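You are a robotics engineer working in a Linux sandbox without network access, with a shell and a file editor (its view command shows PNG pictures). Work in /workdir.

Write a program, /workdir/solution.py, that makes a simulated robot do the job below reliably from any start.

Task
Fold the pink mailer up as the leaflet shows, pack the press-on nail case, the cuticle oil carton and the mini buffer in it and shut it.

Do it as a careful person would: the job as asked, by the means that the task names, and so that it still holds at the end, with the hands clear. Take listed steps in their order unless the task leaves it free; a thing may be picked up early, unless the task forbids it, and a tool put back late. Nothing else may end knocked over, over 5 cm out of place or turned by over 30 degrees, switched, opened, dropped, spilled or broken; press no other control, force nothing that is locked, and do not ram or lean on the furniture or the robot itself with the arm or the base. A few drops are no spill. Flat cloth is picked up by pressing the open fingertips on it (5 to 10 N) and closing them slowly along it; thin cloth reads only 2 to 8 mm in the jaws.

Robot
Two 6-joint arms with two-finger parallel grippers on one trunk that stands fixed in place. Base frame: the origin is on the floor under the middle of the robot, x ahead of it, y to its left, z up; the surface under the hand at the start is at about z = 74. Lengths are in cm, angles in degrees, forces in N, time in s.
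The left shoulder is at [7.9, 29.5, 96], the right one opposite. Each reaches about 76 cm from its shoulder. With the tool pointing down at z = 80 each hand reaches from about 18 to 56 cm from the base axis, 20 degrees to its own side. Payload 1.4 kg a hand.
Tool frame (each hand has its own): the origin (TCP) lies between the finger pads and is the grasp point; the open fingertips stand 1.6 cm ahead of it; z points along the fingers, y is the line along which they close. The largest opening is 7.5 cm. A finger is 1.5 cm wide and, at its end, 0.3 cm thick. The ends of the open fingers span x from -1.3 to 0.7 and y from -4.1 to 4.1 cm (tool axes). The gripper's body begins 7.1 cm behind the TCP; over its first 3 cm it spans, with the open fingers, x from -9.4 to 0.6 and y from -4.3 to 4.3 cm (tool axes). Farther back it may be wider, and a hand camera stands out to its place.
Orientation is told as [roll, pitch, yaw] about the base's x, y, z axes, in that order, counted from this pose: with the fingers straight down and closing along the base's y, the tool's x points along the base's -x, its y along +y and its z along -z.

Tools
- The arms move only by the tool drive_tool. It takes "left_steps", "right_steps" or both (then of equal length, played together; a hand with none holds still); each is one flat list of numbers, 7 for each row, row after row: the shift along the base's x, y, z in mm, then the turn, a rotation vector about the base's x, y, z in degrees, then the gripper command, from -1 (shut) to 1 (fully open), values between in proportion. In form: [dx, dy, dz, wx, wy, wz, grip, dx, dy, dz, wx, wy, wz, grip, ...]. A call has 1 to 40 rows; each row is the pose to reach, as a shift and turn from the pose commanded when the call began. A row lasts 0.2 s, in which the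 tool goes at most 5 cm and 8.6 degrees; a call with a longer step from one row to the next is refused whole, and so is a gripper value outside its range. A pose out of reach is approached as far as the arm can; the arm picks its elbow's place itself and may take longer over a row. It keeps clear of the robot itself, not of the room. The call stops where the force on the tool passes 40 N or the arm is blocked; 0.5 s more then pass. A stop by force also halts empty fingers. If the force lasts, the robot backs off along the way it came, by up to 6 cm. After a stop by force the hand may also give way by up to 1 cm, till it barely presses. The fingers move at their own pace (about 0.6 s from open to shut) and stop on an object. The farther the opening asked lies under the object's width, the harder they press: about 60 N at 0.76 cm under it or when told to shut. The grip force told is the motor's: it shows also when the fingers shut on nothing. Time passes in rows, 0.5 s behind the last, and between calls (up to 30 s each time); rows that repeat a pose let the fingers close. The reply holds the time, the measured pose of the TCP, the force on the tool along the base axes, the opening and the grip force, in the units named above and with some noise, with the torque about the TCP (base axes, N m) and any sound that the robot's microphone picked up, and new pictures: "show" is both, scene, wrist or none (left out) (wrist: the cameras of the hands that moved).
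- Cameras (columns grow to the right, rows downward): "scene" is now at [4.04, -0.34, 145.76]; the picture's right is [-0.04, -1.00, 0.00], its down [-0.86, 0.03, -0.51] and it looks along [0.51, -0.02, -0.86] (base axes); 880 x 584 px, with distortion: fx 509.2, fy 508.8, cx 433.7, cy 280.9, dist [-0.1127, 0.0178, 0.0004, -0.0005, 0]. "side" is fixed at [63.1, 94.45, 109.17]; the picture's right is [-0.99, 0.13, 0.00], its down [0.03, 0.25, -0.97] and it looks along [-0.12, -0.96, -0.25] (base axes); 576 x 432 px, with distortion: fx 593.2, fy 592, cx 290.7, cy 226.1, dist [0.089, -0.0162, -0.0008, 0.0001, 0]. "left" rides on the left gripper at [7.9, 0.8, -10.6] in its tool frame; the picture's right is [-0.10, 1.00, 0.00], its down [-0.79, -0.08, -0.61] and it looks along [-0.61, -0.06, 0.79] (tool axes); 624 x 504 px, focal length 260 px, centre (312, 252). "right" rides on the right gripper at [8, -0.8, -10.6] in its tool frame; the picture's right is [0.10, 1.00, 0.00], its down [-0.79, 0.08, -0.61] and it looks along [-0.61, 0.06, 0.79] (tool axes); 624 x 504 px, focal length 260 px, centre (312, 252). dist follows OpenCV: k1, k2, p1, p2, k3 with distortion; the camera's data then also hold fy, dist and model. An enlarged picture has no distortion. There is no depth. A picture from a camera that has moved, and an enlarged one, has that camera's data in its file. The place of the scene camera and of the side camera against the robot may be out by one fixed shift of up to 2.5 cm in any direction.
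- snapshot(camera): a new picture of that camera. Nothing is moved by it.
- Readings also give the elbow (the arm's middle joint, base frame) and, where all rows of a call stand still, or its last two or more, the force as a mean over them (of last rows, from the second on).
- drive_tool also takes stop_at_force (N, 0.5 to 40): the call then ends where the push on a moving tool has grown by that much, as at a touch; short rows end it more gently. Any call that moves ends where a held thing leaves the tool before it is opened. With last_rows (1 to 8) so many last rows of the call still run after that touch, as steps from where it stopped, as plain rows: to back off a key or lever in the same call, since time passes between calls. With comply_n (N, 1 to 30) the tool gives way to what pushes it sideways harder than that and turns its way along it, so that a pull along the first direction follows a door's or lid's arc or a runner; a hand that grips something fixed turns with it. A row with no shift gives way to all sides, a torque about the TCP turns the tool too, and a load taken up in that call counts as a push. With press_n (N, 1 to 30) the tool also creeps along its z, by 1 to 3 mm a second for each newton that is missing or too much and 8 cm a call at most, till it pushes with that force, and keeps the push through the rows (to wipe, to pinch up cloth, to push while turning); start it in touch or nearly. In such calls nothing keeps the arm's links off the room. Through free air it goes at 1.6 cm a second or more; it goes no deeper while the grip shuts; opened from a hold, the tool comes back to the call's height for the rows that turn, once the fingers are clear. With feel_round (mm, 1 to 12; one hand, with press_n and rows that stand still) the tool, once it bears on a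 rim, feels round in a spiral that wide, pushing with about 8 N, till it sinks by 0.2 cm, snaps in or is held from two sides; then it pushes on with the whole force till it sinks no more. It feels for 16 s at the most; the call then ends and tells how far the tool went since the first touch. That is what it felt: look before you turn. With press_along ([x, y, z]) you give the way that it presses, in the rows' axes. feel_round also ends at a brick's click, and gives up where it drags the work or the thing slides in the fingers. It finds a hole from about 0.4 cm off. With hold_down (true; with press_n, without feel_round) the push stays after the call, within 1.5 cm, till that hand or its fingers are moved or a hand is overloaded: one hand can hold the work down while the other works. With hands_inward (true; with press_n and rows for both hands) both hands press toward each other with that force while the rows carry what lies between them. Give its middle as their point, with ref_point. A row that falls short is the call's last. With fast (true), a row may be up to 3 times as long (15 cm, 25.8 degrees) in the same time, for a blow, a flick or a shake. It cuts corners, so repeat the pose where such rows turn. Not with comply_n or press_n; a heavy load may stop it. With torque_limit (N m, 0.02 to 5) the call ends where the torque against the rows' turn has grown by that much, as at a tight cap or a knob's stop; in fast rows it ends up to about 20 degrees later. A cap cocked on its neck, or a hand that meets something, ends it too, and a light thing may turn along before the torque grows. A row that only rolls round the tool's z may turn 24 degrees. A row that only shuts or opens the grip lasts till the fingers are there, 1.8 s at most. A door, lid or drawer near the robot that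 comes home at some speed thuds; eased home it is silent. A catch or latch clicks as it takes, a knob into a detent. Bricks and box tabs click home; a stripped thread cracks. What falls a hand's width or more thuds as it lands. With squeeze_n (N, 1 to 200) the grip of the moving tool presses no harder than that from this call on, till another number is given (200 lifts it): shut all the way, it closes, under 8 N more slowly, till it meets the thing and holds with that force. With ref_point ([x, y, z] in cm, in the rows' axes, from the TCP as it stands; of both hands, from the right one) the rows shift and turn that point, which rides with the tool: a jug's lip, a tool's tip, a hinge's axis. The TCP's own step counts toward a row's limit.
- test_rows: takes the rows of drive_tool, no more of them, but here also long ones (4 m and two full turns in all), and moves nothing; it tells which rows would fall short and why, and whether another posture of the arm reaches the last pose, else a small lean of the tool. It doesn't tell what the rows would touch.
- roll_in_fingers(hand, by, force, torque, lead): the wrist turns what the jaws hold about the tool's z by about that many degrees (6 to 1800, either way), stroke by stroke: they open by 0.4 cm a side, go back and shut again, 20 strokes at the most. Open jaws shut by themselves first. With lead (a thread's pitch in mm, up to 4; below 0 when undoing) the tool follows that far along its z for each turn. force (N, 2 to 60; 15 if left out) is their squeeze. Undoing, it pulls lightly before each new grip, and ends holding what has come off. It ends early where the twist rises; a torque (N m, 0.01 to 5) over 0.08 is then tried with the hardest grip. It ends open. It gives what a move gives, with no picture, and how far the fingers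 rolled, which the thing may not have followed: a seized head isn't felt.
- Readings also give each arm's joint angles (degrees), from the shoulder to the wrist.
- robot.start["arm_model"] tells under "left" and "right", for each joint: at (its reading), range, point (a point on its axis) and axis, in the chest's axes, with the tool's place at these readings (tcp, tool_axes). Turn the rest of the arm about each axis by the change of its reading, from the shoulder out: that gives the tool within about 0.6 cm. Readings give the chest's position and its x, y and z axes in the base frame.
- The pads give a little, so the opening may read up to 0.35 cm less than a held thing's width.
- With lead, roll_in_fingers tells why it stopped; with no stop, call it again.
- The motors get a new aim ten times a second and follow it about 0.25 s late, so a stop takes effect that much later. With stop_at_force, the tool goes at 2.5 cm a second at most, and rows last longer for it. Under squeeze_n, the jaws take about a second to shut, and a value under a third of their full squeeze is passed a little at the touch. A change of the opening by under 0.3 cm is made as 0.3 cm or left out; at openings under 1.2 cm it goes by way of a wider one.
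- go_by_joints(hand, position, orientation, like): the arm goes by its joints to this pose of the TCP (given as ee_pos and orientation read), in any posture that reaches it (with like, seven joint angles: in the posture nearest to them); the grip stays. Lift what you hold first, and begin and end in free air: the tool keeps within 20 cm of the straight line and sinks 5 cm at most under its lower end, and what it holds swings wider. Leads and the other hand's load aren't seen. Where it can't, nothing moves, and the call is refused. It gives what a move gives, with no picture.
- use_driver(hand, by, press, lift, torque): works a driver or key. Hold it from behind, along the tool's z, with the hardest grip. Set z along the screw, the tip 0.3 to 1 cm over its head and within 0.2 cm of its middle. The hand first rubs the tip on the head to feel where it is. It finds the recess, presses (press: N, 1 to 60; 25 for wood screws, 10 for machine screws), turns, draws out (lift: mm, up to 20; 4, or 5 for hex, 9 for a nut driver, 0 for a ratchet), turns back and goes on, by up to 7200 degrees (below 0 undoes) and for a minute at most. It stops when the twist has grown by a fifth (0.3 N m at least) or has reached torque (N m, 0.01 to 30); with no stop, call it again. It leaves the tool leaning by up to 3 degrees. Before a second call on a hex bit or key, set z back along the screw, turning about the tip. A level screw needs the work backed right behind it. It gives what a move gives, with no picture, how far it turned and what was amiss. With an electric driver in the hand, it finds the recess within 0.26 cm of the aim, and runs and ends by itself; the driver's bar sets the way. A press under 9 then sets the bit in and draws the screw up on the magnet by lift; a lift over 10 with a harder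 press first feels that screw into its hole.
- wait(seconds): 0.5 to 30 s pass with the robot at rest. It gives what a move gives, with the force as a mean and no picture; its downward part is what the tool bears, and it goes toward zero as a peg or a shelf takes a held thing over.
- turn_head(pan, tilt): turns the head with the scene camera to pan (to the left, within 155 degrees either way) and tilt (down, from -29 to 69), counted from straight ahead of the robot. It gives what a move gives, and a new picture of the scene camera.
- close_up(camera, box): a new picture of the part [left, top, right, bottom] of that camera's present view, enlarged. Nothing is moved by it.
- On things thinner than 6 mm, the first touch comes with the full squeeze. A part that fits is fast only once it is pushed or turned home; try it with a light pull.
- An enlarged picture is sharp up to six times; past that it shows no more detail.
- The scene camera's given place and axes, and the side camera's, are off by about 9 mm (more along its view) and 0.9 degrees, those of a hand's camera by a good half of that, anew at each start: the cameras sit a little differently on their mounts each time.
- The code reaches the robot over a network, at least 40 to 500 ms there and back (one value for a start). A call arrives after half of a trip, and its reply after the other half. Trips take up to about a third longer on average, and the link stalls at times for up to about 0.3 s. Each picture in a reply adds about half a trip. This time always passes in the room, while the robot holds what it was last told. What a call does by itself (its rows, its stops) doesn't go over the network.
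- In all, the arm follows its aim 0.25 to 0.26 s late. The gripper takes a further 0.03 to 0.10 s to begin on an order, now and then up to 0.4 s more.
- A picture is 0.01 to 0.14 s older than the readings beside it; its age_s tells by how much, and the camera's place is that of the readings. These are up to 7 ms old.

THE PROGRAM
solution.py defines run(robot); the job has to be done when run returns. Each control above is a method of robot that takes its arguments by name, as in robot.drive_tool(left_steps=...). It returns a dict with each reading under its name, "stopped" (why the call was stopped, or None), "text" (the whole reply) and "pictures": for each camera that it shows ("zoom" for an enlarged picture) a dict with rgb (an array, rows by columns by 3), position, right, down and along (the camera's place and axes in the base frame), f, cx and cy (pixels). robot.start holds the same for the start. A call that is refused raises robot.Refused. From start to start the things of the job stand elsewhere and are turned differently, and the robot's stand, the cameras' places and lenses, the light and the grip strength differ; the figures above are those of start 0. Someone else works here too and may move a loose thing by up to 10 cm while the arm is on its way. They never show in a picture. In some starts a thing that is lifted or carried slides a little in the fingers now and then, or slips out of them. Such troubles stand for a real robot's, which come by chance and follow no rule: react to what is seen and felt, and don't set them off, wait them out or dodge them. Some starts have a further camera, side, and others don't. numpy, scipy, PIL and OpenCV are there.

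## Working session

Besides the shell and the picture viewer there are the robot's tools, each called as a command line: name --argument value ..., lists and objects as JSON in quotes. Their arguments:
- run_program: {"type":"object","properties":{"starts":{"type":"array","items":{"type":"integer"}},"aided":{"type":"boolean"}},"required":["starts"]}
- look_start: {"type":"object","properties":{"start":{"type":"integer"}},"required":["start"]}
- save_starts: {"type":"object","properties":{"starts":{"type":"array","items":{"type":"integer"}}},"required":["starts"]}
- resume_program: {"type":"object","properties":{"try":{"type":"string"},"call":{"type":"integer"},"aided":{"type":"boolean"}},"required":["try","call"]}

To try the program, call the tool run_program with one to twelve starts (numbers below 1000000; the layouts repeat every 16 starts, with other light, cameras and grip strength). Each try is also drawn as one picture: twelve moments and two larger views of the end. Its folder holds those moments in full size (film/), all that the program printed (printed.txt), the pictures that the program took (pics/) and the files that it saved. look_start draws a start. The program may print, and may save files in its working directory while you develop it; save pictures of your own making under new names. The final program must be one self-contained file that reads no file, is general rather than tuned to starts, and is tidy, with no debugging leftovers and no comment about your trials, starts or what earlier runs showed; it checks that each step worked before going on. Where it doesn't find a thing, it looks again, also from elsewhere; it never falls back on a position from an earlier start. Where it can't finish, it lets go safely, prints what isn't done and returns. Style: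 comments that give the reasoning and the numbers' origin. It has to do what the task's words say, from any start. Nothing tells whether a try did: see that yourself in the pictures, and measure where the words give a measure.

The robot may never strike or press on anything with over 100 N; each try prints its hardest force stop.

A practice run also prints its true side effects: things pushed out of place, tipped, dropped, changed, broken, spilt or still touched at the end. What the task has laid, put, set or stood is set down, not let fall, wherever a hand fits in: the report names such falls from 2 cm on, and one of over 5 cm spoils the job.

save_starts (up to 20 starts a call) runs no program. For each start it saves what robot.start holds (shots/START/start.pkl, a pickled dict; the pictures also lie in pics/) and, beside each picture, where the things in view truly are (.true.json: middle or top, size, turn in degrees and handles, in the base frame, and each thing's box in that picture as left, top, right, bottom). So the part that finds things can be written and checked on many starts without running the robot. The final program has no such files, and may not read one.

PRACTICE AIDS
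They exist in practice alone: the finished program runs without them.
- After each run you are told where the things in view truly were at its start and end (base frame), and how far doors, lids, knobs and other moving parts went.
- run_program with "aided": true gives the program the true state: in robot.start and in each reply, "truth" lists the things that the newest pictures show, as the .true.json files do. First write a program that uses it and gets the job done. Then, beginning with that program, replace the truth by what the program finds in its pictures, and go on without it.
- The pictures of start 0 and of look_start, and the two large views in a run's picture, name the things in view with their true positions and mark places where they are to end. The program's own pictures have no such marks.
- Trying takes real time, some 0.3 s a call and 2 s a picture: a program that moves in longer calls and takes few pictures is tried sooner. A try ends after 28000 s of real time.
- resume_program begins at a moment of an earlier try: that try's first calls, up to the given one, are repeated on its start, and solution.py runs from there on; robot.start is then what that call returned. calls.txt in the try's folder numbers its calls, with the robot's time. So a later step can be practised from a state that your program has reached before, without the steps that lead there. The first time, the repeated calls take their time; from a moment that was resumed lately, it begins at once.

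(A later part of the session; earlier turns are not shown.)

run_program --starts '[96,98,99,102,103,104,105,106,107,108,109,111]' --aided true

```text
start 96: the program ran to its end; ended at 1588 s after 700 calls; force stops 0; side effects: none; picture: runs/141_start96/film.png
truly, at the start (base frame, cm): pink mailer middle [41.5, -4.1, 74.1], turned -126.0 degrees; press-on nail case middle [64.2, 26.6, 75.2], turned 96.0 degrees; pink mailer inside top [41.8, -4.4, 74.3], turned -126.0 degrees; cuticle oil carton middle [71.4, 27.3, 75.2], turned 96.0 degrees; mini buffer middle [77.0, 27.8, 75.2], turned 96.0 degrees; pink mailer right front ear middle [27.2, -8.8, 74.1], turned to -0.0 degrees (shut 90.0, open 0.0); pink mailer left front ear middle [41.3, 10.9, 74.1], turned to -0.0 degrees (shut 90.0, open 0.0); pink mailer front wall middle [34.1, 1.1, 74.1], turned to 0.0 degrees (shut 90.0, open 0.0); pink mailer right outer wall middle [33.9, -14.7, 74.1], turned to -0.0 degrees (shut 90.0, open 0.0); pink mailer right wall top middle [31.9, -17.5, 74.1], turned to 0.0 degrees (shut 90.0, open 0.0); pink mailer right inner wall middle [29.9, -20.3, 74.1], turned to 0.0 degrees (shut 90.0, open 0.0); pink mailer left wall top middle [51.1, 9.3, 74.1], turned to 0.0 degrees (shut 90.0, open 0.0); pink mailer left inner wall middle [53.1, 12.0, 74.1], turned to 0.0 degrees (shut 90.0, open 0.0); pink mailer left outer wall middle [49.1, 6.4, 74.1], turned to -0.0 degrees (shut 90.0, open 0.0); pink mailer right back ear middle [41.6, -19.2, 74.1], turned to 0.0 degrees (shut 90.0, open 0.0); pink mailer back wall middle [48.8, -9.4, 74.1], turned to -0.0 degrees (shut 90.0, open 0.0)
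truly, at the end (base frame, cm): pink mailer middle [42.3, -4.3, 74.1], turned -171.0 degrees; press-on nail case middle [46.0, -6.6, 75.1], turned 12.0 degrees; pink mailer inside top [42.3, -4.7, 74.3], turned -171.0 degrees; cuticle oil carton middle [43.4, -1.4, 75.1], turned 8.0 degrees; mini buffer middle [36.5, -6.0, 75.1], turned 98.0 degrees; mailer leaflet middle [62.7, -40.3, 87.3], turned -133.0 degrees
truly, parts that move: pink mailer right front ear turns from 90 (shut) to 0 (open) degrees: -0 at the start, -45.6 to 172 on the way, 89.5 at the end; pink mailer left front ear turns from 90 (shut) to 0 (open) degrees: -0 at the start, -39.7 to 172 on the way, 89.5 at the end; pink mailer front wall turns from 90 (shut) to 0 (open) degrees: 0 at the start, 0 to 151.3 on the way, 89.2 at the end; pink mailer right outer wall turns from 90 (shut) to 0 (open) degrees: -0 at the start, -0 to 90.4 on the way, 89.6 at the end; pink mailer right wall top turns from 90 (shut) to 0 (open) degrees: 0 at the start, 0 to 99.6 on the way, 80.1 at the end; pink mailer right inner wall turns from 90 (shut) to 0 (open) degrees: 0 at the start, 0 to 108 on the way, 99.1 at the end; pink mailer left wall top turns from 90 (shut) to 0 (open) degrees: 0 at the start, 0 to 92.9 on the way, 80.9 at the end; pink mailer left inner wall turns from 90 (shut) to 0 (open) degrees: 0 at the start, 0 to 107.5 on the way, 98.4 at the end
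The mailer is folded, packed and shut.

start 98: the program ran to its end; ended at 1418 s after 729 calls; force stops 0; side effects: none; picture: runs/141_start98/film.png
truly, at the start (base frame, cm): pink mailer middle [44.9, -24.7, 74.1], turned -71.0 degrees; press-on nail case middle [50.2, 27.5, 75.2], turned -43.0 degrees; pink mailer inside top [45.3, -24.5, 74.3], turned -71.0 degrees; cuticle oil carton middle [45.2, 22.3, 75.2], turned -43.0 degrees; mini buffer middle [41.4, 18.2, 75.2], turned -43.0 degrees; pink mailer left front ear middle [32.5, -16.2, 74.1], turned to -0.0 degrees (shut 90.0, open 0.0); pink mailer left outer wall middle [40.6, -12.4, 74.1], turned to -0.0 degrees (shut 90.0, open 0.0); pink mailer left wall top middle [39.5, -9.1, 74.1], turned to 0.0 degrees (shut 90.0, open 0.0); pink mailer left inner wall middle [38.4, -5.9, 74.1], turned to 0.0 degrees (shut 90.0, open 0.0); pink mailer front wall middle [36.4, -27.7, 74.1], turned to 0.0 degrees (shut 90.0, open 0.0); pink mailer left back ear middle [49.3, -10.3, 74.1], turned to 0.0 degrees (shut 90.0, open 0.0); pink mailer back wall middle [53.5, -21.7, 74.1], turned to -0.0 degrees (shut 90.0, open 0.0); pink mailer right front ear middle [40.5, -39.1, 74.1], turned to -0.0 degrees (shut 90.0, open 0.0); pink mailer left lid wing middle [58.3, -8.3, 74.1], turned to 0.0 degrees (shut 90.0, open 0.0); cream order tray middle [46.1, 23.2, 74.6], turned -43.0 degrees; pink mailer right outer wall middle [49.2, -36.9, 74.1], turned to -0.0 degrees (shut 90.0, open 0.0)
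truly, at the end (base frame, cm): pink mailer middle [36.0, -6.1, 74.1], turned -153.0 degrees; press-on nail case middle [39.6, -7.1, 75.1], turned -154.0 degrees; pink mailer inside top [36.1, -6.5, 74.3], turned -153.0 degrees; cuticle oil carton middle [36.4, -2.4, 75.1], turned -155.0 degrees; mini buffer middle [31.5, -9.4, 75.1], turned -65.0 degrees; cream order tray middle [46.2, 23.1, 74.6], turned -43.0 degrees
truly, parts that move: pink mailer left front ear turns from 90 (shut) to 0 (open) degrees: -0 at the start, -45.1 to 172 on the way, 89.5 at the end; pink mailer left outer wall turns from 90 (shut) to 0 (open) degrees: -0 at the start, -2.3 to 91.5 on the way, 89.6 at the end; pink mailer left wall top turns from 90 (shut) to 0 (open) degrees: 0 at the start, -1 to 98.9 on the way, 84.2 at the end; pink mailer left inner wall turns from 90 (shut) to 0 (open) degrees: 0 at the start, -0.8 to 111.8 on the way, 95.1 at the end; pink mailer front wall turns from 90 (shut) to 0 (open) degrees: 0 at the start, 0 to 152.6 on the way, 89.2 at the end; pink mailer left back ear turns from 90 (shut) to 0 (open) degrees: 0 at the start, -13.9 to 172 on the way, 90 at the end; pink mailer back wall turns from 90 (shut) to 0 (open) degrees: -0 at the start, -0 to 142.2 on the way, 91.1 at the end; pink mailer right front ear turns from 90 (shut) to 0 (open) degrees: -0 at the start, -49.8 to 172 on the way, 89.5 at the end
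The mailer is folded, packed and shut.

start 99: the program ran to its end; ended at 1517 s after 664 calls; force stops 0; side effects: none; picture: runs/141_start99/film.png
truly, at the start (base frame, cm): pink mailer middle [39.0, -27.4, 74.1], turned -127.0 degrees; press-on nail case middle [49.9, 13.0, 75.2], turned -179.0 degrees; pink mailer inside top [39.3, -27.7, 74.3], turned -127.0 degrees; cuticle oil carton middle [49.8, 20.2, 75.2], turned -179.0 degrees; mini buffer middle [49.8, 25.8, 75.2], turned -179.0 degrees; pink mailer front wall middle [31.8, -22.0, 74.1], turned to 0.0 degrees (shut 90.0, open 0.0); pink mailer left front ear middle [39.2, -12.4, 74.1], turned to -0.0 degrees (shut 90.0, open 0.0); pink mailer left outer wall middle [46.8, -17.1, 74.1], turned to -0.0 degrees (shut 90.0, open 0.0); pink mailer left wall top middle [49.0, -14.3, 74.1], turned to 0.0 degrees (shut 90.0, open 0.0); pink mailer right front ear middle [24.5, -31.7, 74.1], turned to -0.0 degrees (shut 90.0, open 0.0); pink mailer left inner wall middle [51.0, -11.6, 74.1], turned to 0.0 degrees (shut 90.0, open 0.0); pink mailer back wall middle [46.2, -32.9, 74.1], turned to -0.0 degrees (shut 90.0, open 0.0); pink mailer left back ear middle [53.4, -23.2, 74.1], turned to 0.0 degrees (shut 90.0, open 0.0); pink mailer right outer wall middle [31.1, -37.8, 74.1], turned to -0.0 degrees (shut 90.0, open 0.0); pink mailer right wall top middle [29.0, -40.5, 74.1], turned to 0.0 degrees (shut 90.0, open 0.0); pink mailer right back ear middle [38.7, -42.5, 74.1], turned to 0.0 degrees (shut 90.0, open 0.0)
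truly, at the end (base frame, cm): pink mailer middle [40.2, -5.9, 74.1], turned -161.0 degrees; press-on nail case middle [44.1, -6.8, 75.1], turned 19.0 degrees; pink mailer inside top [40.3, -6.3, 74.3], turned -161.0 degrees; cuticle oil carton middle [41.9, -2.0, 75.1], turned 19.0 degrees; mini buffer middle [35.3, -8.4, 75.1], turned 110.0 degrees
truly, parts that move: pink mailer front wall turns from 90 (shut) to 0 (open) degrees: 0 at the start, 0 to 148.1 on the way, 89.2 at the end; pink mailer left front ear turns from 90 (shut) to 0 (open) degrees: -0 at the start, -30.7 to 171.9 on the way, 89.5 at the end; pink mailer left outer wall turns from 90 (shut) to 0 (open) degrees: -0 at the start, -2 to 90.6 on the way, 89.6 at the end; pink mailer left wall top turns from 90 (shut) to 0 (open) degrees: 0 at the start, -0.3 to 89.5 on the way, 82.8 at the end; pink mailer right front ear turns from 90 (shut) to 0 (open) degrees: -0 at the start, -30.7 to 172 on the way, 89.5 at the end; pink mailer left inner wall turns from 90 (shut) to 0 (open) degrees: 0 at the start, -0.1 to 112.4 on the way, 96.5 at the end; pink mailer back wall turns from 90 (shut) to 0 (open) degrees: -0 at the start, -0 to 134.4 on the way, 91.2 at the end; pink mailer left back ear turns from 90 (shut) to 0 (open) degrees: 0 at the start, -0.6 to 172 on the way, 90 at the end
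The mailer is folded, packed and shut.

start 102: the program ran to its end; ended at 952 s after 514 calls; force stops 0; side effects: none; picture: runs/141_start102/film.png
truly, at the start (base frame, cm): pink mailer middle [34.1, -26.3, 74.1], turned -118.0 degrees; press-on nail case middle [66.4, -1.8, 75.2], turned 155.0 degrees; pink mailer inside top [34.5, -26.5, 74.3], turned -118.0 degrees; cuticle oil carton middle [69.5, 4.7, 75.2], turned 155.0 degrees; mini buffer middle [71.9, 9.8, 75.2], turned 155.0 degrees; pink mailer left outer wall middle [40.3, -14.8, 74.1], turned to -0.0 degrees (shut 90.0, open 0.0); pink mailer front wall middle [26.2, -22.0, 74.1], turned to 0.0 degrees (shut 90.0, open 0.0); pink mailer left front ear middle [32.0, -11.4, 74.1], turned to -0.0 degrees (shut 90.0, open 0.0); pink mailer left wall top middle [41.9, -11.7, 74.1], turned to 0.0 degrees (shut 90.0, open 0.0); pink mailer back wall middle [42.1, -30.5, 74.1], turned to -0.0 degrees (shut 90.0, open 0.0); pink mailer left back ear middle [47.7, -19.8, 74.1], turned to 0.0 degrees (shut 90.0, open 0.0); pink mailer left inner wall middle [43.5, -8.7, 74.1], turned to 0.0 degrees (shut 90.0, open 0.0); pink mailer right front ear middle [20.6, -32.8, 74.1], turned to -0.0 degrees (shut 90.0, open 0.0); pink mailer right outer wall middle [28.0, -37.7, 74.1], turned to -0.0 degrees (shut 90.0, open 0.0); pink mailer right back ear middle [36.3, -41.2, 74.1], turned to 0.0 degrees (shut 90.0, open 0.0); pink mailer lid middle [50.0, -34.7, 74.1], turned to -0.0 degrees (shut 90.0, open 0.0)
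truly, at the end (base frame, cm): pink mailer middle [38.6, -16.5, 74.1], turned -94.0 degrees; press-on nail case middle [66.4, -1.8, 75.2], turned 155.0 degrees; pink mailer inside top [39.0, -16.6, 74.3], turned -94.0 degrees; cuticle oil carton middle [69.5, 4.7, 75.2], turned 155.0 degrees; mini buffer middle [71.9, 9.8, 75.2], turned 155.0 degrees; pink mailer right lid wing middle [47.5, -26.0, 85.6], turned to 85.6 degrees (shut 90.0, open 0.0); pink mailer right wall top middle [38.0, -26.0, 80.5], turned to 80.3 degrees (shut 90.0, open 0.0); pink mailer right outer wall middle [37.9, -26.4, 77.3], turned to 89.6 degrees (shut 90.0, open 0.0); pink mailer right inner wall middle [38.0, -25.7, 77.5], turned to 99.0 degrees (shut 90.0, open 0.0); pink mailer right back ear middle [41.3, -26.3, 77.2], turned to 89.5 degrees (shut 90.0, open 0.0); pink mailer right front ear middle [34.6, -25.8, 77.2], turned to 89.5 degrees (shut 90.0, open 0.0); pink mailer tuck flap middle [56.4, -17.7, 88.4], turned to 0.8 degrees (shut 90.0, open 0.0); mailer leaflet middle [63.6, -56.8, 87.3], turned -138.0 degrees; pink mailer lid middle [49.4, -17.2, 83.7], turned to -54.9 degrees (shut 90.0, open 0.0); pink mailer back wall middle [44.5, -16.9, 77.3], turned to 88.8 degrees (shut 90.0, open 0.0); pink mailer front wall middle [32.6, -16.2, 77.3], turned to 88.9 degrees (shut 90.0, open 0.0)
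truly, parts that move: pink mailer left outer wall turns from 90 (shut) to 0 (open) degrees: -0 at the start, -0 to 90.5 on the way, 89.6 at the end; pink mailer front wall turns from 90 (shut) to 0 (open) degrees: 0 at the start, 0 to 151.3 on the way, 88.9 at the end; pink mailer left front ear turns from 90 (shut) to 0 (open) degrees: -0 at the start, -40.1 to 172 on the way, 89.5 at the end; pink mailer left wall top turns from 90 (shut) to 0 (open) degrees: 0 at the start, 0 to 97 on the way, 80.8 at the end; pink mailer back wall turns from 90 (shut) to 0 (open) degrees: -0 at the start, -0 to 136.7 on the way, 88.8 at the end; pink mailer left back ear turns from 90 (shut) to 0 (open) degrees: 0 at the start, -3.7 to 172 on the way, 89.5 at the end; pink mailer left inner wall turns from 90 (shut) to 0 (open) degrees: 0 at the start, 0 to 110.8 on the way, 98.5 at the end; pink mailer right front ear turns from 90 (shut) to 0 (open) degrees: -0 at the start, -45.2 to 172 on the way, 89.5 at the end
Not done: pack the press-on nail case, pack the cuticle oil carton, pack the mini buffer, set the wings square, shut the lid, bend the tuck flap.

start 103: the program ran to its end; ended at 1757 s after 737 calls; force stops 0; side effects: none; picture: runs/141_start103/film.png
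truly, at the start (base frame, cm): pink mailer middle [44.8, -22.0, 74.1], turned -64.0 degrees; press-on nail case middle [50.6, 17.5, 75.2], turned -28.0 degrees; pink mailer inside top [45.1, -21.9, 74.3], turned -64.0 degrees; cuticle oil carton middle [47.2, 11.1, 75.2], turned -28.0 degrees; mini buffer middle [44.6, 6.2, 75.2], turned -28.0 degrees; pink mailer left front ear middle [31.5, -15.0, 74.1], turned to -0.0 degrees (shut 90.0, open 0.0); pink mailer left outer wall middle [39.1, -10.3, 74.1], turned to -0.0 degrees (shut 90.0, open 0.0); pink mailer left wall top middle [37.6, -7.2, 74.1], turned to 0.0 degrees (shut 90.0, open 0.0); pink mailer left inner wall middle [36.2, -4.1, 74.1], turned to 0.0 degrees (shut 90.0, open 0.0); pink mailer front wall middle [36.6, -25.9, 74.1], turned to 0.0 degrees (shut 90.0, open 0.0); pink mailer left back ear middle [47.6, -7.2, 74.1], turned to 0.0 degrees (shut 90.0, open 0.0); pink mailer back wall middle [52.9, -18.1, 74.1], turned to -0.0 degrees (shut 90.0, open 0.0); pink mailer right front ear middle [42.0, -36.8, 74.1], turned to -0.0 degrees (shut 90.0, open 0.0); pink mailer left lid wing middle [56.2, -4.3, 74.1], turned to 0.0 degrees (shut 90.0, open 0.0); pink mailer right outer wall middle [50.4, -33.7, 74.1], turned to -0.0 degrees (shut 90.0, open 0.0); pink mailer lid middle [60.9, -14.3, 74.1], turned to -0.0 degrees (shut 90.0, open 0.0)
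truly, at the end (base frame, cm): pink mailer middle [39.4, -8.6, 74.1], turned -161.0 degrees; press-on nail case middle [44.5, -9.2, 75.1], turned -157.0 degrees; pink mailer inside top [39.6, -9.0, 74.3], turned -161.0 degrees; cuticle oil carton middle [41.5, -4.9, 75.1], turned 24.0 degrees; mini buffer middle [33.8, -11.9, 75.1], turned -70.0 degrees; pink mailer lid middle [40.2, -10.9, 85.1], turned to 35.0 degrees (shut 90.0, open 0.0); pink mailer right lid wing middle [31.3, -11.9, 83.8], turned to 88.9 degrees (shut 90.0, open 0.0)
truly, parts that move: pink mailer left front ear turns from 90 (shut) to 0 (open) degrees: -0 at the start, -44.8 to 170.8 on the way, 89.5 at the end; pink mailer left outer wall turns from 90 (shut) to 0 (open) degrees: -0 at the start, -3.3 to 92.4 on the way, 89.6 at the end; pink mailer left wall top turns from 90 (shut) to 0 (open) degrees: 0 at the start, -2.7 to 99.3 on the way, 81.6 at the end; pink mailer left inner wall turns from 90 (shut) to 0 (open) degrees: 0 at the start, -2.5 to 107.9 on the way, 97.7 at the end; pink mailer front wall turns from 90 (shut) to 0 (open) degrees: 0 at the start, 0 to 152.2 on the way, 89.4 at the end; pink mailer left back ear turns from 90 (shut) to 0 (open) degrees: 0 at the start, -15.9 to 171.4 on the way, 90 at the end; pink mailer back wall turns from 90 (shut) to 0 (open) degrees: -0 at the start, -0 to 142.8 on the way, 91 at the end; pink mailer right front ear turns from 90 (shut) to 0 (open) degrees: -0 at the start, -48.9 to 172 on the way, 89.5 at the end
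Not done: shut the lid, set the wings square, bend the tuck flap.

start 104: the program ran to its end; ended at 1155 s after 566 calls; force stops 0; side effects: parcel tray was pushed out of place; picture: runs/141_start104/film.png
truly, at the start (base frame, cm): pink mailer middle [29.9, -25.0, 74.1], turned -107.0 degrees; press-on nail case middle [55.8, 0.0, 75.2], turned 148.0 degrees; pink mailer inside top [30.3, -25.1, 74.3], turned -107.0 degrees; cuticle oil carton middle [59.6, 6.1, 75.2], turned 148.0 degrees; mini buffer middle [62.6, 10.8, 75.2], turned 148.0 degrees; pink mailer back wall middle [38.6, -27.7, 74.1], turned to -0.0 degrees (shut 90.0, open 0.0); pink mailer left outer wall middle [33.7, -12.6, 74.1], turned to -0.0 degrees (shut 90.0, open 0.0); pink mailer left back ear middle [42.0, -16.0, 74.1], turned to 0.0 degrees (shut 90.0, open 0.0); pink mailer front wall middle [21.3, -22.4, 74.1], turned to 0.0 degrees (shut 90.0, open 0.0); pink mailer left wall top middle [34.7, -9.2, 74.1], turned to 0.0 degrees (shut 90.0, open 0.0); pink mailer left front ear middle [24.9, -10.8, 74.1], turned to -0.0 degrees (shut 90.0, open 0.0); pink mailer left inner wall middle [35.7, -6.0, 74.1], turned to 0.0 degrees (shut 90.0, open 0.0); pink mailer lid middle [47.1, -30.2, 74.1], turned to -0.0 degrees (shut 90.0, open 0.0); pink mailer right outer wall middle [26.2, -37.5, 74.1], turned to -0.0 degrees (shut 90.0, open 0.0); pink mailer left lid wing middle [50.4, -19.7, 74.1], turned to 0.0 degrees (shut 90.0, open 0.0); pink mailer right back ear middle [34.9, -39.2, 74.1], turned to 0.0 degrees (shut 90.0, open 0.0)
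truly, at the end (base frame, cm): pink mailer middle [39.1, -12.9, 74.1], turned -79.0 degrees; press-on nail case middle [65.0, 3.3, 75.2], turned 175.0 degrees; pink mailer inside top [39.5, -12.8, 74.3], turned -79.0 degrees; cuticle oil carton middle [65.6, 10.4, 75.2], turned 175.0 degrees; mini buffer middle [66.1, 16.0, 75.2], turned 175.0 degrees; mailer leaflet middle [53.6, -62.8, 87.3], turned -146.0 degrees; pink mailer right lid wing middle [50.3, -19.8, 85.5], turned to 84.7 degrees (shut 90.0, open 0.0); pink mailer right wall top middle [40.9, -22.2, 80.5], turned to 80.2 degrees (shut 90.0, open 0.0); pink mailer right front ear middle [37.6, -22.8, 77.2], turned to 89.5 degrees (shut 90.0, open 0.0); pink mailer right outer wall middle [41.0, -22.5, 77.3], turned to 89.6 degrees (shut 90.0, open 0.0); pink mailer right inner wall middle [40.8, -21.8, 77.5], turned to 99.0 degrees (shut 90.0, open 0.0); pink mailer right back ear middle [44.2, -21.6, 77.2], turned to 89.5 degrees (shut 90.0, open 0.0)
truly, parts that move: pink mailer back wall turns from 90 (shut) to 0 (open) degrees: -0 at the start, -0 to 137 on the way, 88.8 at the end; pink mailer left outer wall turns from 90 (shut) to 0 (open) degrees: -0 at the start, -0 to 91.5 on the way, 89.6 at the end; pink mailer left back ear turns from 90 (shut) to 0 (open) degrees: 0 at the start, -4.6 to 172 on the way, 89.5 at the end; pink mailer front wall turns from 90 (shut) to 0 (open) degrees: 0 at the start, 0 to 153 on the way, 88.9 at the end; pink mailer left wall top turns from 90 (shut) to 0 (open) degrees: 0 at the start, 0 to 98 on the way, 82.5 at the end; pink mailer left front ear turns from 90 (shut) to 0 (open) degrees: -0 at the start, -47.5 to 170.3 on the way, 89.5 at the end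; pink mailer left inner wall turns from 90 (shut) to 0 (open) degrees: 0 at the start, 0 to 99.9 on the way, 96.8 at the end; pink mailer lid turns from 90 (shut) to 0 (open) degrees: -0 at the start, -118.7 to 5.8 on the way, -56.1 at the end
Not done: pack the press-on nail case, pack the cuticle oil carton, pack the mini buffer, set the wings square, shut the lid, bend the tuck flap.

start 105: the program ran to its end; ended at 1550 s after 667 calls; force stops 0; side effects: none; picture: runs/141_start105/film.png
truly, at the start (base frame, cm): pink mailer middle [48.3, -21.2, 74.1], turned -88.0 degrees; press-on nail case middle [44.1, 24.9, 75.2], turned 4.0 degrees; pink mailer inside top [48.7, -21.2, 74.3], turned -88.0 degrees; cuticle oil carton middle [44.6, 17.7, 75.2], turned 4.0 degrees; mini buffer middle [45.0, 12.1, 75.2], turned 4.0 degrees; pink mailer left front ear middle [39.0, -9.4, 74.1], turned to -0.0 degrees (shut 90.0, open 0.0); cream order tray middle [44.5, 18.9, 74.6], turned 4.0 degrees; pink mailer front wall middle [39.2, -21.5, 74.1], turned to 0.0 degrees (shut 90.0, open 0.0); pink mailer left outer wall middle [47.9, -8.2, 74.1], turned to -0.0 degrees (shut 90.0, open 0.0); pink mailer left wall top middle [47.7, -4.8, 74.1], turned to 0.0 degrees (shut 90.0, open 0.0); pink mailer left inner wall middle [47.6, -1.3, 74.1], turned to 0.0 degrees (shut 90.0, open 0.0); pink mailer right front ear middle [39.7, -33.6, 74.1], turned to -0.0 degrees (shut 90.0, open 0.0); pink mailer left back ear middle [56.8, -8.9, 74.1], turned to 0.0 degrees (shut 90.0, open 0.0); pink mailer back wall middle [57.3, -21.0, 74.1], turned to -0.0 degrees (shut 90.0, open 0.0); pink mailer right outer wall middle [48.6, -34.2, 74.1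], turned to -0.0 degrees (shut 90.0, open 0.0); pink mailer right wall top middle [48.8, -37.7, 74.1], turned to 0.0 degrees (shut 90.0, open 0.0)
truly, at the end (base frame, cm): pink mailer middle [38.9, -9.0, 74.1], turned -160.0 degrees; press-on nail case middle [42.6, -9.4, 75.1], turned -156.0 degrees; pink mailer inside top [39.1, -9.4, 74.3], turned -160.0 degrees; cuticle oil carton middle [40.7, -4.5, 75.2], turned -152.0 degrees; mini buffer middle [33.1, -11.3, 75.1], turned -70.0 degrees
truly, parts that move: pink mailer left front ear turns from 90 (shut) to 0 (open) degrees: -0 at the start, -74.4 to 172 on the way, 89.6 at the end; pink mailer front wall turns from 90 (shut) to 0 (open) degrees: 0 at the start, 0 to 160.2 on the way, 89.3 at the end; pink mailer left outer wall turns from 90 (shut) to 0 (open) degrees: -0 at the start, -0 to 90.5 on the way, 89.7 at the end; pink mailer left wall top turns from 90 (shut) to 0 (open) degrees: 0 at the start, 0 to 80.8 on the way, 78.9 at the end; pink mailer left inner wall turns from 90 (shut) to 0 (open) degrees: 0 at the start, 0 to 111.9 on the way, 100.3 at the end; pink mailer right front ear turns from 90 (shut) to 0 (open) degrees: -0 at the start, -74.4 to 172 on the way, 89.5 at the end; pink mailer left back ear turns from 90 (shut) to 0 (open) degrees: 0 at the start, -0.9 to 172 on the way, 89.5 at the end; pink mailer back wall turns from 90 (shut) to 0 (open) degrees: -0 at the start, -0 to 141 on the way, 91.1 at the end
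The mailer is folded, packed and shut.

start 106: the program ran to its end; ended at 1927 s after 750 calls; force stops 0; side effects: none; picture: runs/141_start106/film.png
truly, at the start (base frame, cm): pink mailer middle [25.9, -19.2, 74.1], turned -151.0 degrees; press-on nail case middle [57.7, 4.3, 75.2], turned -153.0 degrees; pink mailer inside top [26.1, -19.5, 74.3], turned -151.0 degrees; cuticle oil carton middle [54.5, 10.7, 75.2], turned -153.0 degrees; mini buffer middle [52.0, 15.7, 75.2], turned -153.0 degrees; pink mailer left outer wall middle [37.2, -12.8, 74.1], turned to -0.0 degrees (shut 90.0, open 0.0); pink mailer left front ear middle [32.1, -5.5, 74.1], turned to -0.0 degrees (shut 90.0, open 0.0); pink mailer front wall middle [21.5, -11.3, 74.1], turned to 0.0 degrees (shut 90.0, open 0.0); pink mailer left wall top middle [40.3, -11.1, 74.1], turned to 0.0 degrees (shut 90.0, open 0.0); pink mailer left back ear middle [40.8, -21.0, 74.1], turned to 0.0 degrees (shut 90.0, open 0.0); pink mailer back wall middle [30.3, -27.1, 74.1], turned to -0.0 degrees (shut 90.0, open 0.0); pink mailer left inner wall middle [43.2, -9.4, 74.1], turned to 0.0 degrees (shut 90.0, open 0.0); pink mailer right outer wall middle [14.5, -25.5, 74.1], turned to -0.0 degrees (shut 90.0, open 0.0); pink mailer right front ear middle [10.9, -17.3, 74.1], turned to -0.0 degrees (shut 90.0, open 0.0); pink mailer left lid wing middle [44.3, -29.5, 74.1], turned to 0.0 degrees (shut 90.0, open 0.0); pink mailer lid middle [34.7, -34.8, 74.1], turned to -0.0 degrees (shut 90.0, open 0.0)
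truly, at the end (base frame, cm): pink mailer middle [37.0, -0.6, 74.1], turned -152.0 degrees; press-on nail case middle [40.2, -1.3, 75.1], turned 27.0 degrees; pink mailer inside top [37.2, -0.9, 74.3], turned -152.0 degrees; cuticle oil carton middle [37.5, 3.1, 75.1], turned 28.0 degrees; mini buffer middle [32.6, -3.5, 75.1], turned 116.0 degrees; mailer leaflet middle [49.9, -54.9, 87.3], turned -139.0 degrees
truly, parts that move: pink mailer left outer wall turns from 90 (shut) to 0 (open) degrees: -0 at the start, -0 to 90.5 on the way, 89.6 at the end; pink mailer left front ear turns from 90 (shut) to 0 (open) degrees: -0 at the start, -52.7 to 172 on the way, 89.5 at the end; pink mailer front wall turns from 90 (shut) to 0 (open) degrees: 0 at the start, 0 to 153.3 on the way, 89.2 at the end; pink mailer left wall top turns from 90 (shut) to 0 (open) degrees: 0 at the start, 0 to 99.4 on the way, 80.7 at the end; pink mailer left back ear turns from 90 (shut) to 0 (open) degrees: 0 at the start, -24.4 to 172 on the way, 90 at the end; pink mailer back wall turns from 90 (shut) to 0 (open) degrees: -0 at the start, -0 to 146.3 on the way, 91.2 at the end; pink mailer left inner wall turns from 90 (shut) to 0 (open) degrees: 0 at the start, 0 to 109.4 on the way, 98.6 at the end; pink mailer right outer wall turns from 90 (shut) to 0 (open) degrees: -0 at the start, -0 to 90.4 on the way, 89.6 at the end
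The mailer is folded, packed and shut.

start 107: the program ran to its end; ended at 1743 s after 797 calls; force stops 0; side effects: none; picture: runs/141_start107/film.png
truly, at the start (base frame, cm): pink mailer middle [28.8, -9.6, 74.1], turned -161.0 degrees; press-on nail case middle [64.1, 13.7, 75.2], turned -20.0 degrees; pink mailer inside top [28.9, -10.0, 74.3], turned -161.0 degrees; cuticle oil carton middle [61.6, 6.9, 75.2], turned -20.0 degrees; mini buffer middle [59.6, 1.7, 75.2], turned -20.0 degrees; pink mailer left front ear middle [37.4, 2.7, 74.1], turned to -0.0 degrees (shut 90.0, open 0.0); pink mailer front wall middle [25.9, -1.1, 74.1], turned to 0.0 degrees (shut 90.0, open 0.0); pink mailer back wall middle [31.7, -18.2, 74.1], turned to -0.0 degrees (shut 90.0, open 0.0); pink mailer left outer wall middle [41.1, -5.5, 74.1], turned to -0.0 degrees (shut 90.0, open 0.0); pink mailer left back ear middle [43.1, -14.2, 74.1], turned to 0.0 degrees (shut 90.0, open 0.0); pink mailer right outer wall middle [16.5, -13.8, 74.1], turned to -0.0 degrees (shut 90.0, open 0.0); pink mailer right back ear middle [20.1, -21.9, 74.1], turned to 0.0 degrees (shut 90.0, open 0.0); pink mailer left wall top middle [44.4, -4.4, 74.1], turned to 0.0 degrees (shut 90.0, open 0.0); pink mailer lid middle [34.5, -26.6, 74.1], turned to -0.0 degrees (shut 90.0, open 0.0); pink mailer left inner wall middle [47.7, -3.3, 74.1], turned to 0.0 degrees (shut 90.0, open 0.0); pink mailer right front ear middle [14.5, -5.0, 74.1], turned to -0.0 degrees (shut 90.0, open 0.0)
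truly, at the end (base frame, cm): pink mailer middle [36.4, 0.2, 74.1], turned -137.0 degrees; press-on nail case middle [39.9, 0.0, 75.1], turned -142.0 degrees; pink mailer inside top [36.7, -0.1, 74.3], turned -137.0 degrees; cuticle oil carton middle [35.9, 3.6, 75.1], turned -139.0 degrees; mini buffer middle [32.6, -4.1, 75.1], turned -48.0 degrees; mailer leaflet middle [49.0, -50.2, 87.3], turned -150.0 degrees
truly, parts that move: pink mailer left front ear turns from 90 (shut) to 0 (open) degrees: -0 at the start, -61.8 to 172 on the way, 89.5 at the end; pink mailer front wall turns from 90 (shut) to 0 (open) degrees: 0 at the start, 0 to 157.5 on the way, 89.2 at the end; pink mailer back wall turns from 90 (shut) to 0 (open) degrees: -0 at the start, -0 to 135.6 on the way, 91.1 at the end; pink mailer left outer wall turns from 90 (shut) to 0 (open) degrees: -0 at the start, -0 to 91.7 on the way, 89.6 at the end; pink mailer left back ear turns from 90 (shut) to 0 (open) degrees: 0 at the start, -1.9 to 172 on the way, 89.5 at the end; pink mailer right outer wall turns from 90 (shut) to 0 (open) degrees: -0 at the start, -0 to 90.4 on the way, 89.6 at the end; pink mailer right back ear turns from 90 (shut) to 0 (open) degrees: 0 at the start, -1.9 to 172 on the way, 89.5 at the end; pink mailer left wall top turns from 90 (shut) to 0 (open) degrees: 0 at the start, 0 to 98.6 on the way, 82.1 at the end
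The mailer is folded, packed and shut.

start 108: the program ran to its end; ended at 1534 s after 659 calls; force stops 0; side effects: none; picture: runs/141_start108/film.png
truly, at the start (base frame, cm): pink mailer middle [37.9, -7.5, 74.1], turned -111.0 degrees; press-on nail case middle [72.3, 16.5, 75.2], turned -54.0 degrees; pink mailer inside top [38.2, -7.6, 74.3], turned -111.0 degrees; cuticle oil carton middle [66.5, 12.3, 75.2], turned -54.0 degrees; mini buffer middle [61.9, 9.1, 75.2], turned -54.0 degrees; pink mailer right front ear middle [25.2, -15.5, 74.1], turned to -0.0 degrees (shut 90.0, open 0.0); pink mailer right outer wall middle [33.2, -19.6, 74.1], turned to -0.0 degrees (shut 90.0, open 0.0); pink mailer right wall top middle [31.9, -22.8, 74.1], turned to 0.0 degrees (shut 90.0, open 0.0); pink mailer front wall middle [29.5, -4.2, 74.1], turned to 0.0 degrees (shut 90.0, open 0.0); pink mailer right inner wall middle [30.7, -26.0, 74.1], turned to 0.0 degrees (shut 90.0, open 0.0); pink mailer right back ear middle [41.8, -22.0, 74.1], turned to 0.0 degrees (shut 90.0, open 0.0); pink mailer left front ear middle [33.9, 7.1, 74.1], turned to -0.0 degrees (shut 90.0, open 0.0); pink mailer back wall middle [46.3, -10.8, 74.1], turned to -0.0 degrees (shut 90.0, open 0.0); pink mailer left inner wall middle [45.1, 11.1, 74.1], turned to 0.0 degrees (shut 90.0, open 0.0); pink mailer left wall top middle [43.8, 7.9, 74.1], turned to 0.0 degrees (shut 90.0, open 0.0); pink mailer left outer wall middle [42.6, 4.6, 74.1], turned to -0.0 degrees (shut 90.0, open 0.0)
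truly, at the end (base frame, cm): pink mailer middle [39.1, -5.1, 74.1], turned -159.0 degrees; press-on nail case middle [43.2, -5.6, 75.1], turned -159.0 degrees; pink mailer inside top [39.2, -5.5, 74.3], turned -159.0 degrees; cuticle oil carton middle [39.9, -1.4, 75.1], turned -160.0 degrees; mini buffer middle [34.1, -7.1, 75.1], turned -68.0 degrees; mailer leaflet middle [60.0, -47.0, 87.3], turned -130.0 degrees
truly, parts that move: pink mailer right front ear turns from 90 (shut) to 0 (open) degrees: -0 at the start, -49.4 to 172 on the way, 89.5 at the end; pink mailer right outer wall turns from 90 (shut) to 0 (open) degrees: -0 at the start, -0 to 90.4 on the way, 89.6 at the end; pink mailer right wall top turns from 90 (shut) to 0 (open) degrees: 0 at the start, 0 to 99.3 on the way, 80.3 at the end; pink mailer front wall turns from 90 (shut) to 0 (open) degrees: 0 at the start, 0 to 152.5 on the way, 89.2 at the end; pink mailer right inner wall turns from 90 (shut) to 0 (open) degrees: 0 at the start, 0 to 108.8 on the way, 99 at the end; pink mailer right back ear turns from 90 (shut) to 0 (open) degrees: 0 at the start, -14.7 to 172 on the way, 89.5 at the end; pink mailer left front ear turns from 90 (shut) to 0 (open) degrees: -0 at the start, -43.8 to 172 on the way, 89.5 at the end; pink mailer back wall turns from 90 (shut) to 0 (open) degrees: -0 at the start, -0 to 142.1 on the way, 91.2 at the end
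The mailer is folded, packed and shut.

start 109: the program ran to its end; ended at 1740 s after 766 calls; force stops 1, the hardest at 40 N; side effects: none; picture: runs/141_start109/film.png
truly, at the start (base frame, cm): pink mailer middle [34.6, -12.1, 74.1], turned -148.0 degrees; press-on nail case middle [62.6, 8.4, 75.2], turned -180.0 degrees; pink mailer inside top [34.9, -12.4, 74.3], turned -148.0 degrees; cuticle oil carton middle [62.6, 15.6, 75.2], turned -180.0 degrees; mini buffer middle [62.6, 21.2, 75.2], turned -180.0 degrees; pink mailer right front ear middle [19.6, -11.0, 74.1], turned to -0.0 degrees (shut 90.0, open 0.0); pink mailer front wall middle [29.8, -4.5, 74.1], turned to 0.0 degrees (shut 90.0, open 0.0); pink mailer right outer wall middle [23.6, -19.0, 74.1], turned to -0.0 degrees (shut 90.0, open 0.0); pink mailer right wall top middle [20.7, -20.9, 74.1], turned to 0.0 degrees (shut 90.0, open 0.0); pink mailer right inner wall middle [17.8, -22.7, 74.1], turned to 0.0 degrees (shut 90.0, open 0.0); pink mailer right back ear middle [29.2, -26.1, 74.1], turned to 0.0 degrees (shut 90.0, open 0.0); pink mailer back wall middle [39.5, -19.8, 74.1], turned to -0.0 degrees (shut 90.0, open 0.0); pink mailer left front ear middle [40.1, 1.9, 74.1], turned to -0.0 degrees (shut 90.0, open 0.0); pink mailer left outer wall middle [45.6, -5.2, 74.1], turned to -0.0 degrees (shut 90.0, open 0.0); pink mailer left wall top middle [48.6, -3.3, 74.1], turned to 0.0 degrees (shut 90.0, open 0.0); pink mailer left back ear middle [49.7, -13.2, 74.1], turned to 0.0 degrees (shut 90.0, open 0.0)
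truly, at the end (base frame, cm): pink mailer middle [38.6, -5.5, 74.1], turned -160.0 degrees; press-on nail case middle [42.5, -6.5, 75.1], turned 21.0 degrees; pink mailer inside top [38.7, -5.9, 74.3], turned -160.0 degrees; cuticle oil carton middle [39.4, -2.0, 75.1], turned 21.0 degrees; mini buffer middle [33.8, -7.3, 75.1], turned 109.0 degrees; mailer leaflet middle [63.6, -49.7, 87.3], turned -120.0 degrees
truly, parts that move: pink mailer right front ear turns from 90 (shut) to 0 (open) degrees: -0 at the start, -48.7 to 172 on the way, 89.5 at the end; pink mailer front wall turns from 90 (shut) to 0 (open) degrees: 0 at the start, 0 to 152.1 on the way, 89.2 at the end; pink mailer right outer wall turns from 90 (shut) to 0 (open) degrees: -0 at the start, -0.1 to 90.4 on the way, 89.6 at the end; pink mailer right wall top turns from 90 (shut) to 0 (open) degrees: 0 at the start, 0 to 99.4 on the way, 80.5 at the end; pink mailer right inner wall turns from 90 (shut) to 0 (open) degrees: 0 at the start, 0 to 106.8 on the way, 98.7 at the end; pink mailer right back ear turns from 90 (shut) to 0 (open) degrees: 0 at the start, -28 to 170.6 on the way, 89.5 at the end; pink mailer back wall turns from 90 (shut) to 0 (open) degrees: -0 at the start, -0 to 147.4 on the way, 91.2 at the end; pink mailer left front ear turns from 90 (shut) to 0 (open) degrees: -0 at the start, -44.3 to 172 on the way, 89.5 at the end
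The mailer is folded, packed and shut.

start 111: the program ran to its end; ended at 1564 s after 703 calls; force stops 0; side effects: none; picture: runs/141_start111/film.png
truly, at the start (base frame, cm): pink mailer middle [35.7, -16.5, 74.1], turned -160.0 degrees; press-on nail case middle [58.7, 7.8, 75.2], turned -130.0 degrees; pink mailer inside top [35.8, -16.9, 74.3], turned -160.0 degrees; cuticle oil carton middle [53.2, 12.4, 75.2], turned -130.0 degrees; mini buffer middle [48.9, 16.0, 75.2], turned -130.0 degrees; pink mailer front wall middle [32.6, -8.0, 74.1], turned to 0.0 degrees (shut 90.0, open 0.0); pink mailer right front ear middle [21.2, -12.3, 74.1], turned to -0.0 degrees (shut 90.0, open 0.0); pink mailer right outer wall middle [23.5, -21.0, 74.1], turned to -0.0 degrees (shut 90.0, open 0.0); pink mailer right wall top middle [20.2, -22.2, 74.1], turned to 0.0 degrees (shut 90.0, open 0.0); pink mailer back wall middle [38.8, -25.0, 74.1], turned to -0.0 degrees (shut 90.0, open 0.0); pink mailer right back ear middle [27.4, -29.0, 74.1], turned to 0.0 degrees (shut 90.0, open 0.0); pink mailer right inner wall middle [17.0, -23.4, 74.1], turned to 0.0 degrees (shut 90.0, open 0.0); pink mailer left front ear middle [44.0, -3.9, 74.1], turned to -0.0 degrees (shut 90.0, open 0.0); pink mailer left outer wall middle [47.9, -12.0, 74.1], turned to -0.0 degrees (shut 90.0, open 0.0); pink mailer left back ear middle [50.1, -20.7, 74.1], turned to 0.0 degrees (shut 90.0, open 0.0); pink mailer left wall top middle [51.2, -10.8, 74.1], turned to 0.0 degrees (shut 90.0, open 0.0)
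truly, at the end (base frame, cm): pink mailer middle [39.1, -4.8, 74.1], turned -157.0 degrees; press-on nail case middle [42.4, -5.6, 75.1], turned 24.0 degrees; pink mailer inside top [39.3, -5.2, 74.3], turned -157.0 degrees; cuticle oil carton middle [40.0, -1.4, 75.1], turned 23.0 degrees; mini buffer middle [34.6, -7.9, 75.1], turned 112.0 degrees; mailer leaflet middle [49.5, -56.9, 87.3], turned -140.0 degrees
truly, parts that move: pink mailer front wall turns from 90 (shut) to 0 (open) degrees: 0 at the start, 0 to 152 on the way, 89.2 at the end; pink mailer right front ear turns from 90 (shut) to 0 (open) degrees: -0 at the start, -48.3 to 172 on the way, 89.5 at the end; pink mailer right outer wall turns from 90 (shut) to 0 (open) degrees: -0 at the start, -0 to 90.4 on the way, 89.6 at the end; pink mailer right wall top turns from 90 (shut) to 0 (open) degrees: 0 at the start, 0 to 98.5 on the way, 80.4 at the end; pink mailer back wall turns from 90 (shut) to 0 (open) degrees: -0 at the start, -0 to 140.4 on the way, 91.2 at the end; pink mailer right back ear turns from 90 (shut) to 0 (open) degrees: 0 at the start, -10.8 to 157.9 on the way, 89.5 at the end; pink mailer right inner wall turns from 90 (shut) to 0 (open) degrees: 0 at the start, 0 to 108.5 on the way, 98.8 at the end; pink mailer left front ear turns from 90 (shut) to 0 (open) degrees: -0 at the start, -43.3 to 168.2 on the way, 89.5 at the end
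The mailer is folded, packed and shut.
```

```bash
cd /workdir/src; grep -h "Trying\|While" ../runs/141_start*/log.txt | cut -c1-120 | sort | uniq -c | sort -rn; echo; tail -32 ../runs/141_start102/log.txt | cut -c1-200; echo; grep -n "==" ../runs/141_start104/log.txt | tail -22 | cut -c1-60 | tr '\n' ' '
```

```text
     27 While getting clear: the mailer does not look as it should.
      7 Trying to pack the press-on nail case: the mailer does not look as it should.
      7 Trying to pack the press-on nail case: the hands have no room.
      6 Trying to shut the lid: no hand can slide the mailer to where there is room.
      4 Trying to turn the ears in: the ear did not turn from there.
      3 While getting clear: the pink mailer is not to be seen.
      1 Trying to shut the lid: the right hand fell short: the arm would meet the robot's body.
      1 Trying to shut the lid: the hands have no room.
      1 Trying to roll the side walls in: the pink mailer is not to be seen.
      1 Trying to roll the side walls in: the mailer does not look as it should.
      1 Trying to raise the front wall: the left hand stopped: stopped in row 3 (right hand): the force on the tool passed its l
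      1 Trying to raise the back wall: the hands have no room.
      1 Trying to pack the mini buffer: the right hand stopped: stopped in row 14 (right hand): the held thing left the tool; th
      1 Trying to bend the wings: the right hand stopped: stopped in row 11 (right hand): the arm was blocked (forearm on someth

== 464 pack the press-on nail case (1641s, t=924)
466 stock d[-0.3 -0.6]-1
470 goods tray[-22.1 29.6 0]69 case[-16.5 27 0.4]69 true[-16.6 26.7 0.4]69 t0 carton[-23.3 29.6 0.4]69 true[-23.3 29.3 0.4]69 t0 buffer[-28.5 31.8 0.4]69 true[-28.6 31.4 0.4]69 t0
Trying to pack the press-on nail case: the hands have no room.
472 stock d[-0.3 -0.6]-1
== 472 pack the press-on nail case (1654s, t=924)
474 stock d[-0.3 -0.6]-1
478 goods tray[-22.1 29.6 0]69 case[-16.5 27 0.4]69 true[-16.6 26.7 0.4]69 t0 carton[-23.3 29.6 0.4]69 true[-23.3 29.3 0.4]69 t0 buffer[-28.5 31.8 0.4]69 true[-28.6 31.4 0.4]69 t0
Trying to pack the press-on nail case: the hands have no room.
480 stock d[-0.3 -0.6]-1
== 480 pack the press-on nail case (1667s, t=924)
482 stock d[-0.3 -0.6]-1
486 goods tray[-22.1 29.6 0]69 case[-16.6 27 0.4]69 true[-16.6 26.7 0.4]69 t0 carton[-23.3 29.6 0.4]69 true[-23.3 29.3 0.4]69 t0 buffer[-28.5 31.8 0.4]69 true[-28.6 31.4 0.4]69 t0
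Trying to pack the press-on nail case: the hands have no room.
488 stock d[-0.3 -0.6]-1
== 488 pack the press-on nail case (1679s, t=924)
490 stock d[-0.3 -0.6]-1
494 goods tray[-22.1 29.6 0]69 case[-16.5 27 0.4]69 true[-16.6 26.7 0.4]69 t0 carton[-23.3 29.6 0.4]69 true[-23.3 29.3 0.4]69 t0 buffer[-28.5 31.8 0.4]69 true[-28.6 31.4 0.4]69 t0
Trying to pack the press-on nail case: the hands have no room.
496 stock d[-0.3 -0.6]-1
== 496 pack the press-on nail case (1691s, t=924)
498 stock d[-0.3 -0.6]-1
502 goods tray[-22.1 29.6 0]69 case[-16.6 27 0.4]69 true[-16.6 26.7 0.4]69 t0 carton[-23.3 29.6 0.4]69 true[-23.3 29.3 0.4]69 t0 buffer[-28.5 31.8 0.4]69 true[-28.6 31.4 0.4]69 t0
Trying to pack the press-on nail case: the hands have no room.
504 stock d[-0.3 -0.6]-1
== 504 pack the press-on nail case (1704s, t=924)
506 stock d[-0.3 -0.6]-1
510 goods tray[-22.1 29.6 0]69 case[-16.6 27 0.4]69 true[-16.6 26.7 0.4]69 t0 carton[-23.3 29.6 0.4]69 true[-23.3 29.3 0.4]69 t0 buffer[-28.5 31.8 0.4]69 true[-28.6 31.4 0.4]69 t0
Trying to pack the press-on nail case: the hands have no room.
512 stock d[-0.3 -0.6]-1
514 stock d[-0.3 -0.6]-1
Not done: pack the press-on nail case, pack the cuticle oil carton, pack the mini buffer, set the wings square, shut the lid, bend the tuck flap.

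1:== 0 find the mailer (0s, t=0) 3:== 3 bend the wings (8s, t=8) 15:== 37 bend the wings (173s, t=93) 24:== 64 bend the wings (243s, t=148) 39:== 117 raise the back wall (392s, t=251) 50:== 160 raise the front wall (848s, t=375) 61:== 204 raise the front wall (1139s, t=483) 71:== 246 turn the ears in (1256s, t=576) 82:== 285 turn the ears in (1383s, t=661) 87:== 303 turn the ears in (1436s, t=686) 94:== 330 turn the ears in (1520s, t=742) 99:== 349 roll the side walls in (1575s, t=768) 112:== 428 roll the side walls in (1780s, t=906) 126:== 490 pack the press-on nail case (1996s, t=1002) 131:== 502 pack the press-on nail case (2033s, t=1050) 136:== 513 pack the press-on nail case (2072s, t=1070) 141:== 526 pack the press-on nail case (2112s, t=1094) 146:== 536 pack the press-on nail case (2143s, t=1106) 151:== 544 pack the press-on nail case (2167s, t=1106) 156:== 552 pack the press-on nail case (2194s, t=1106) 
```

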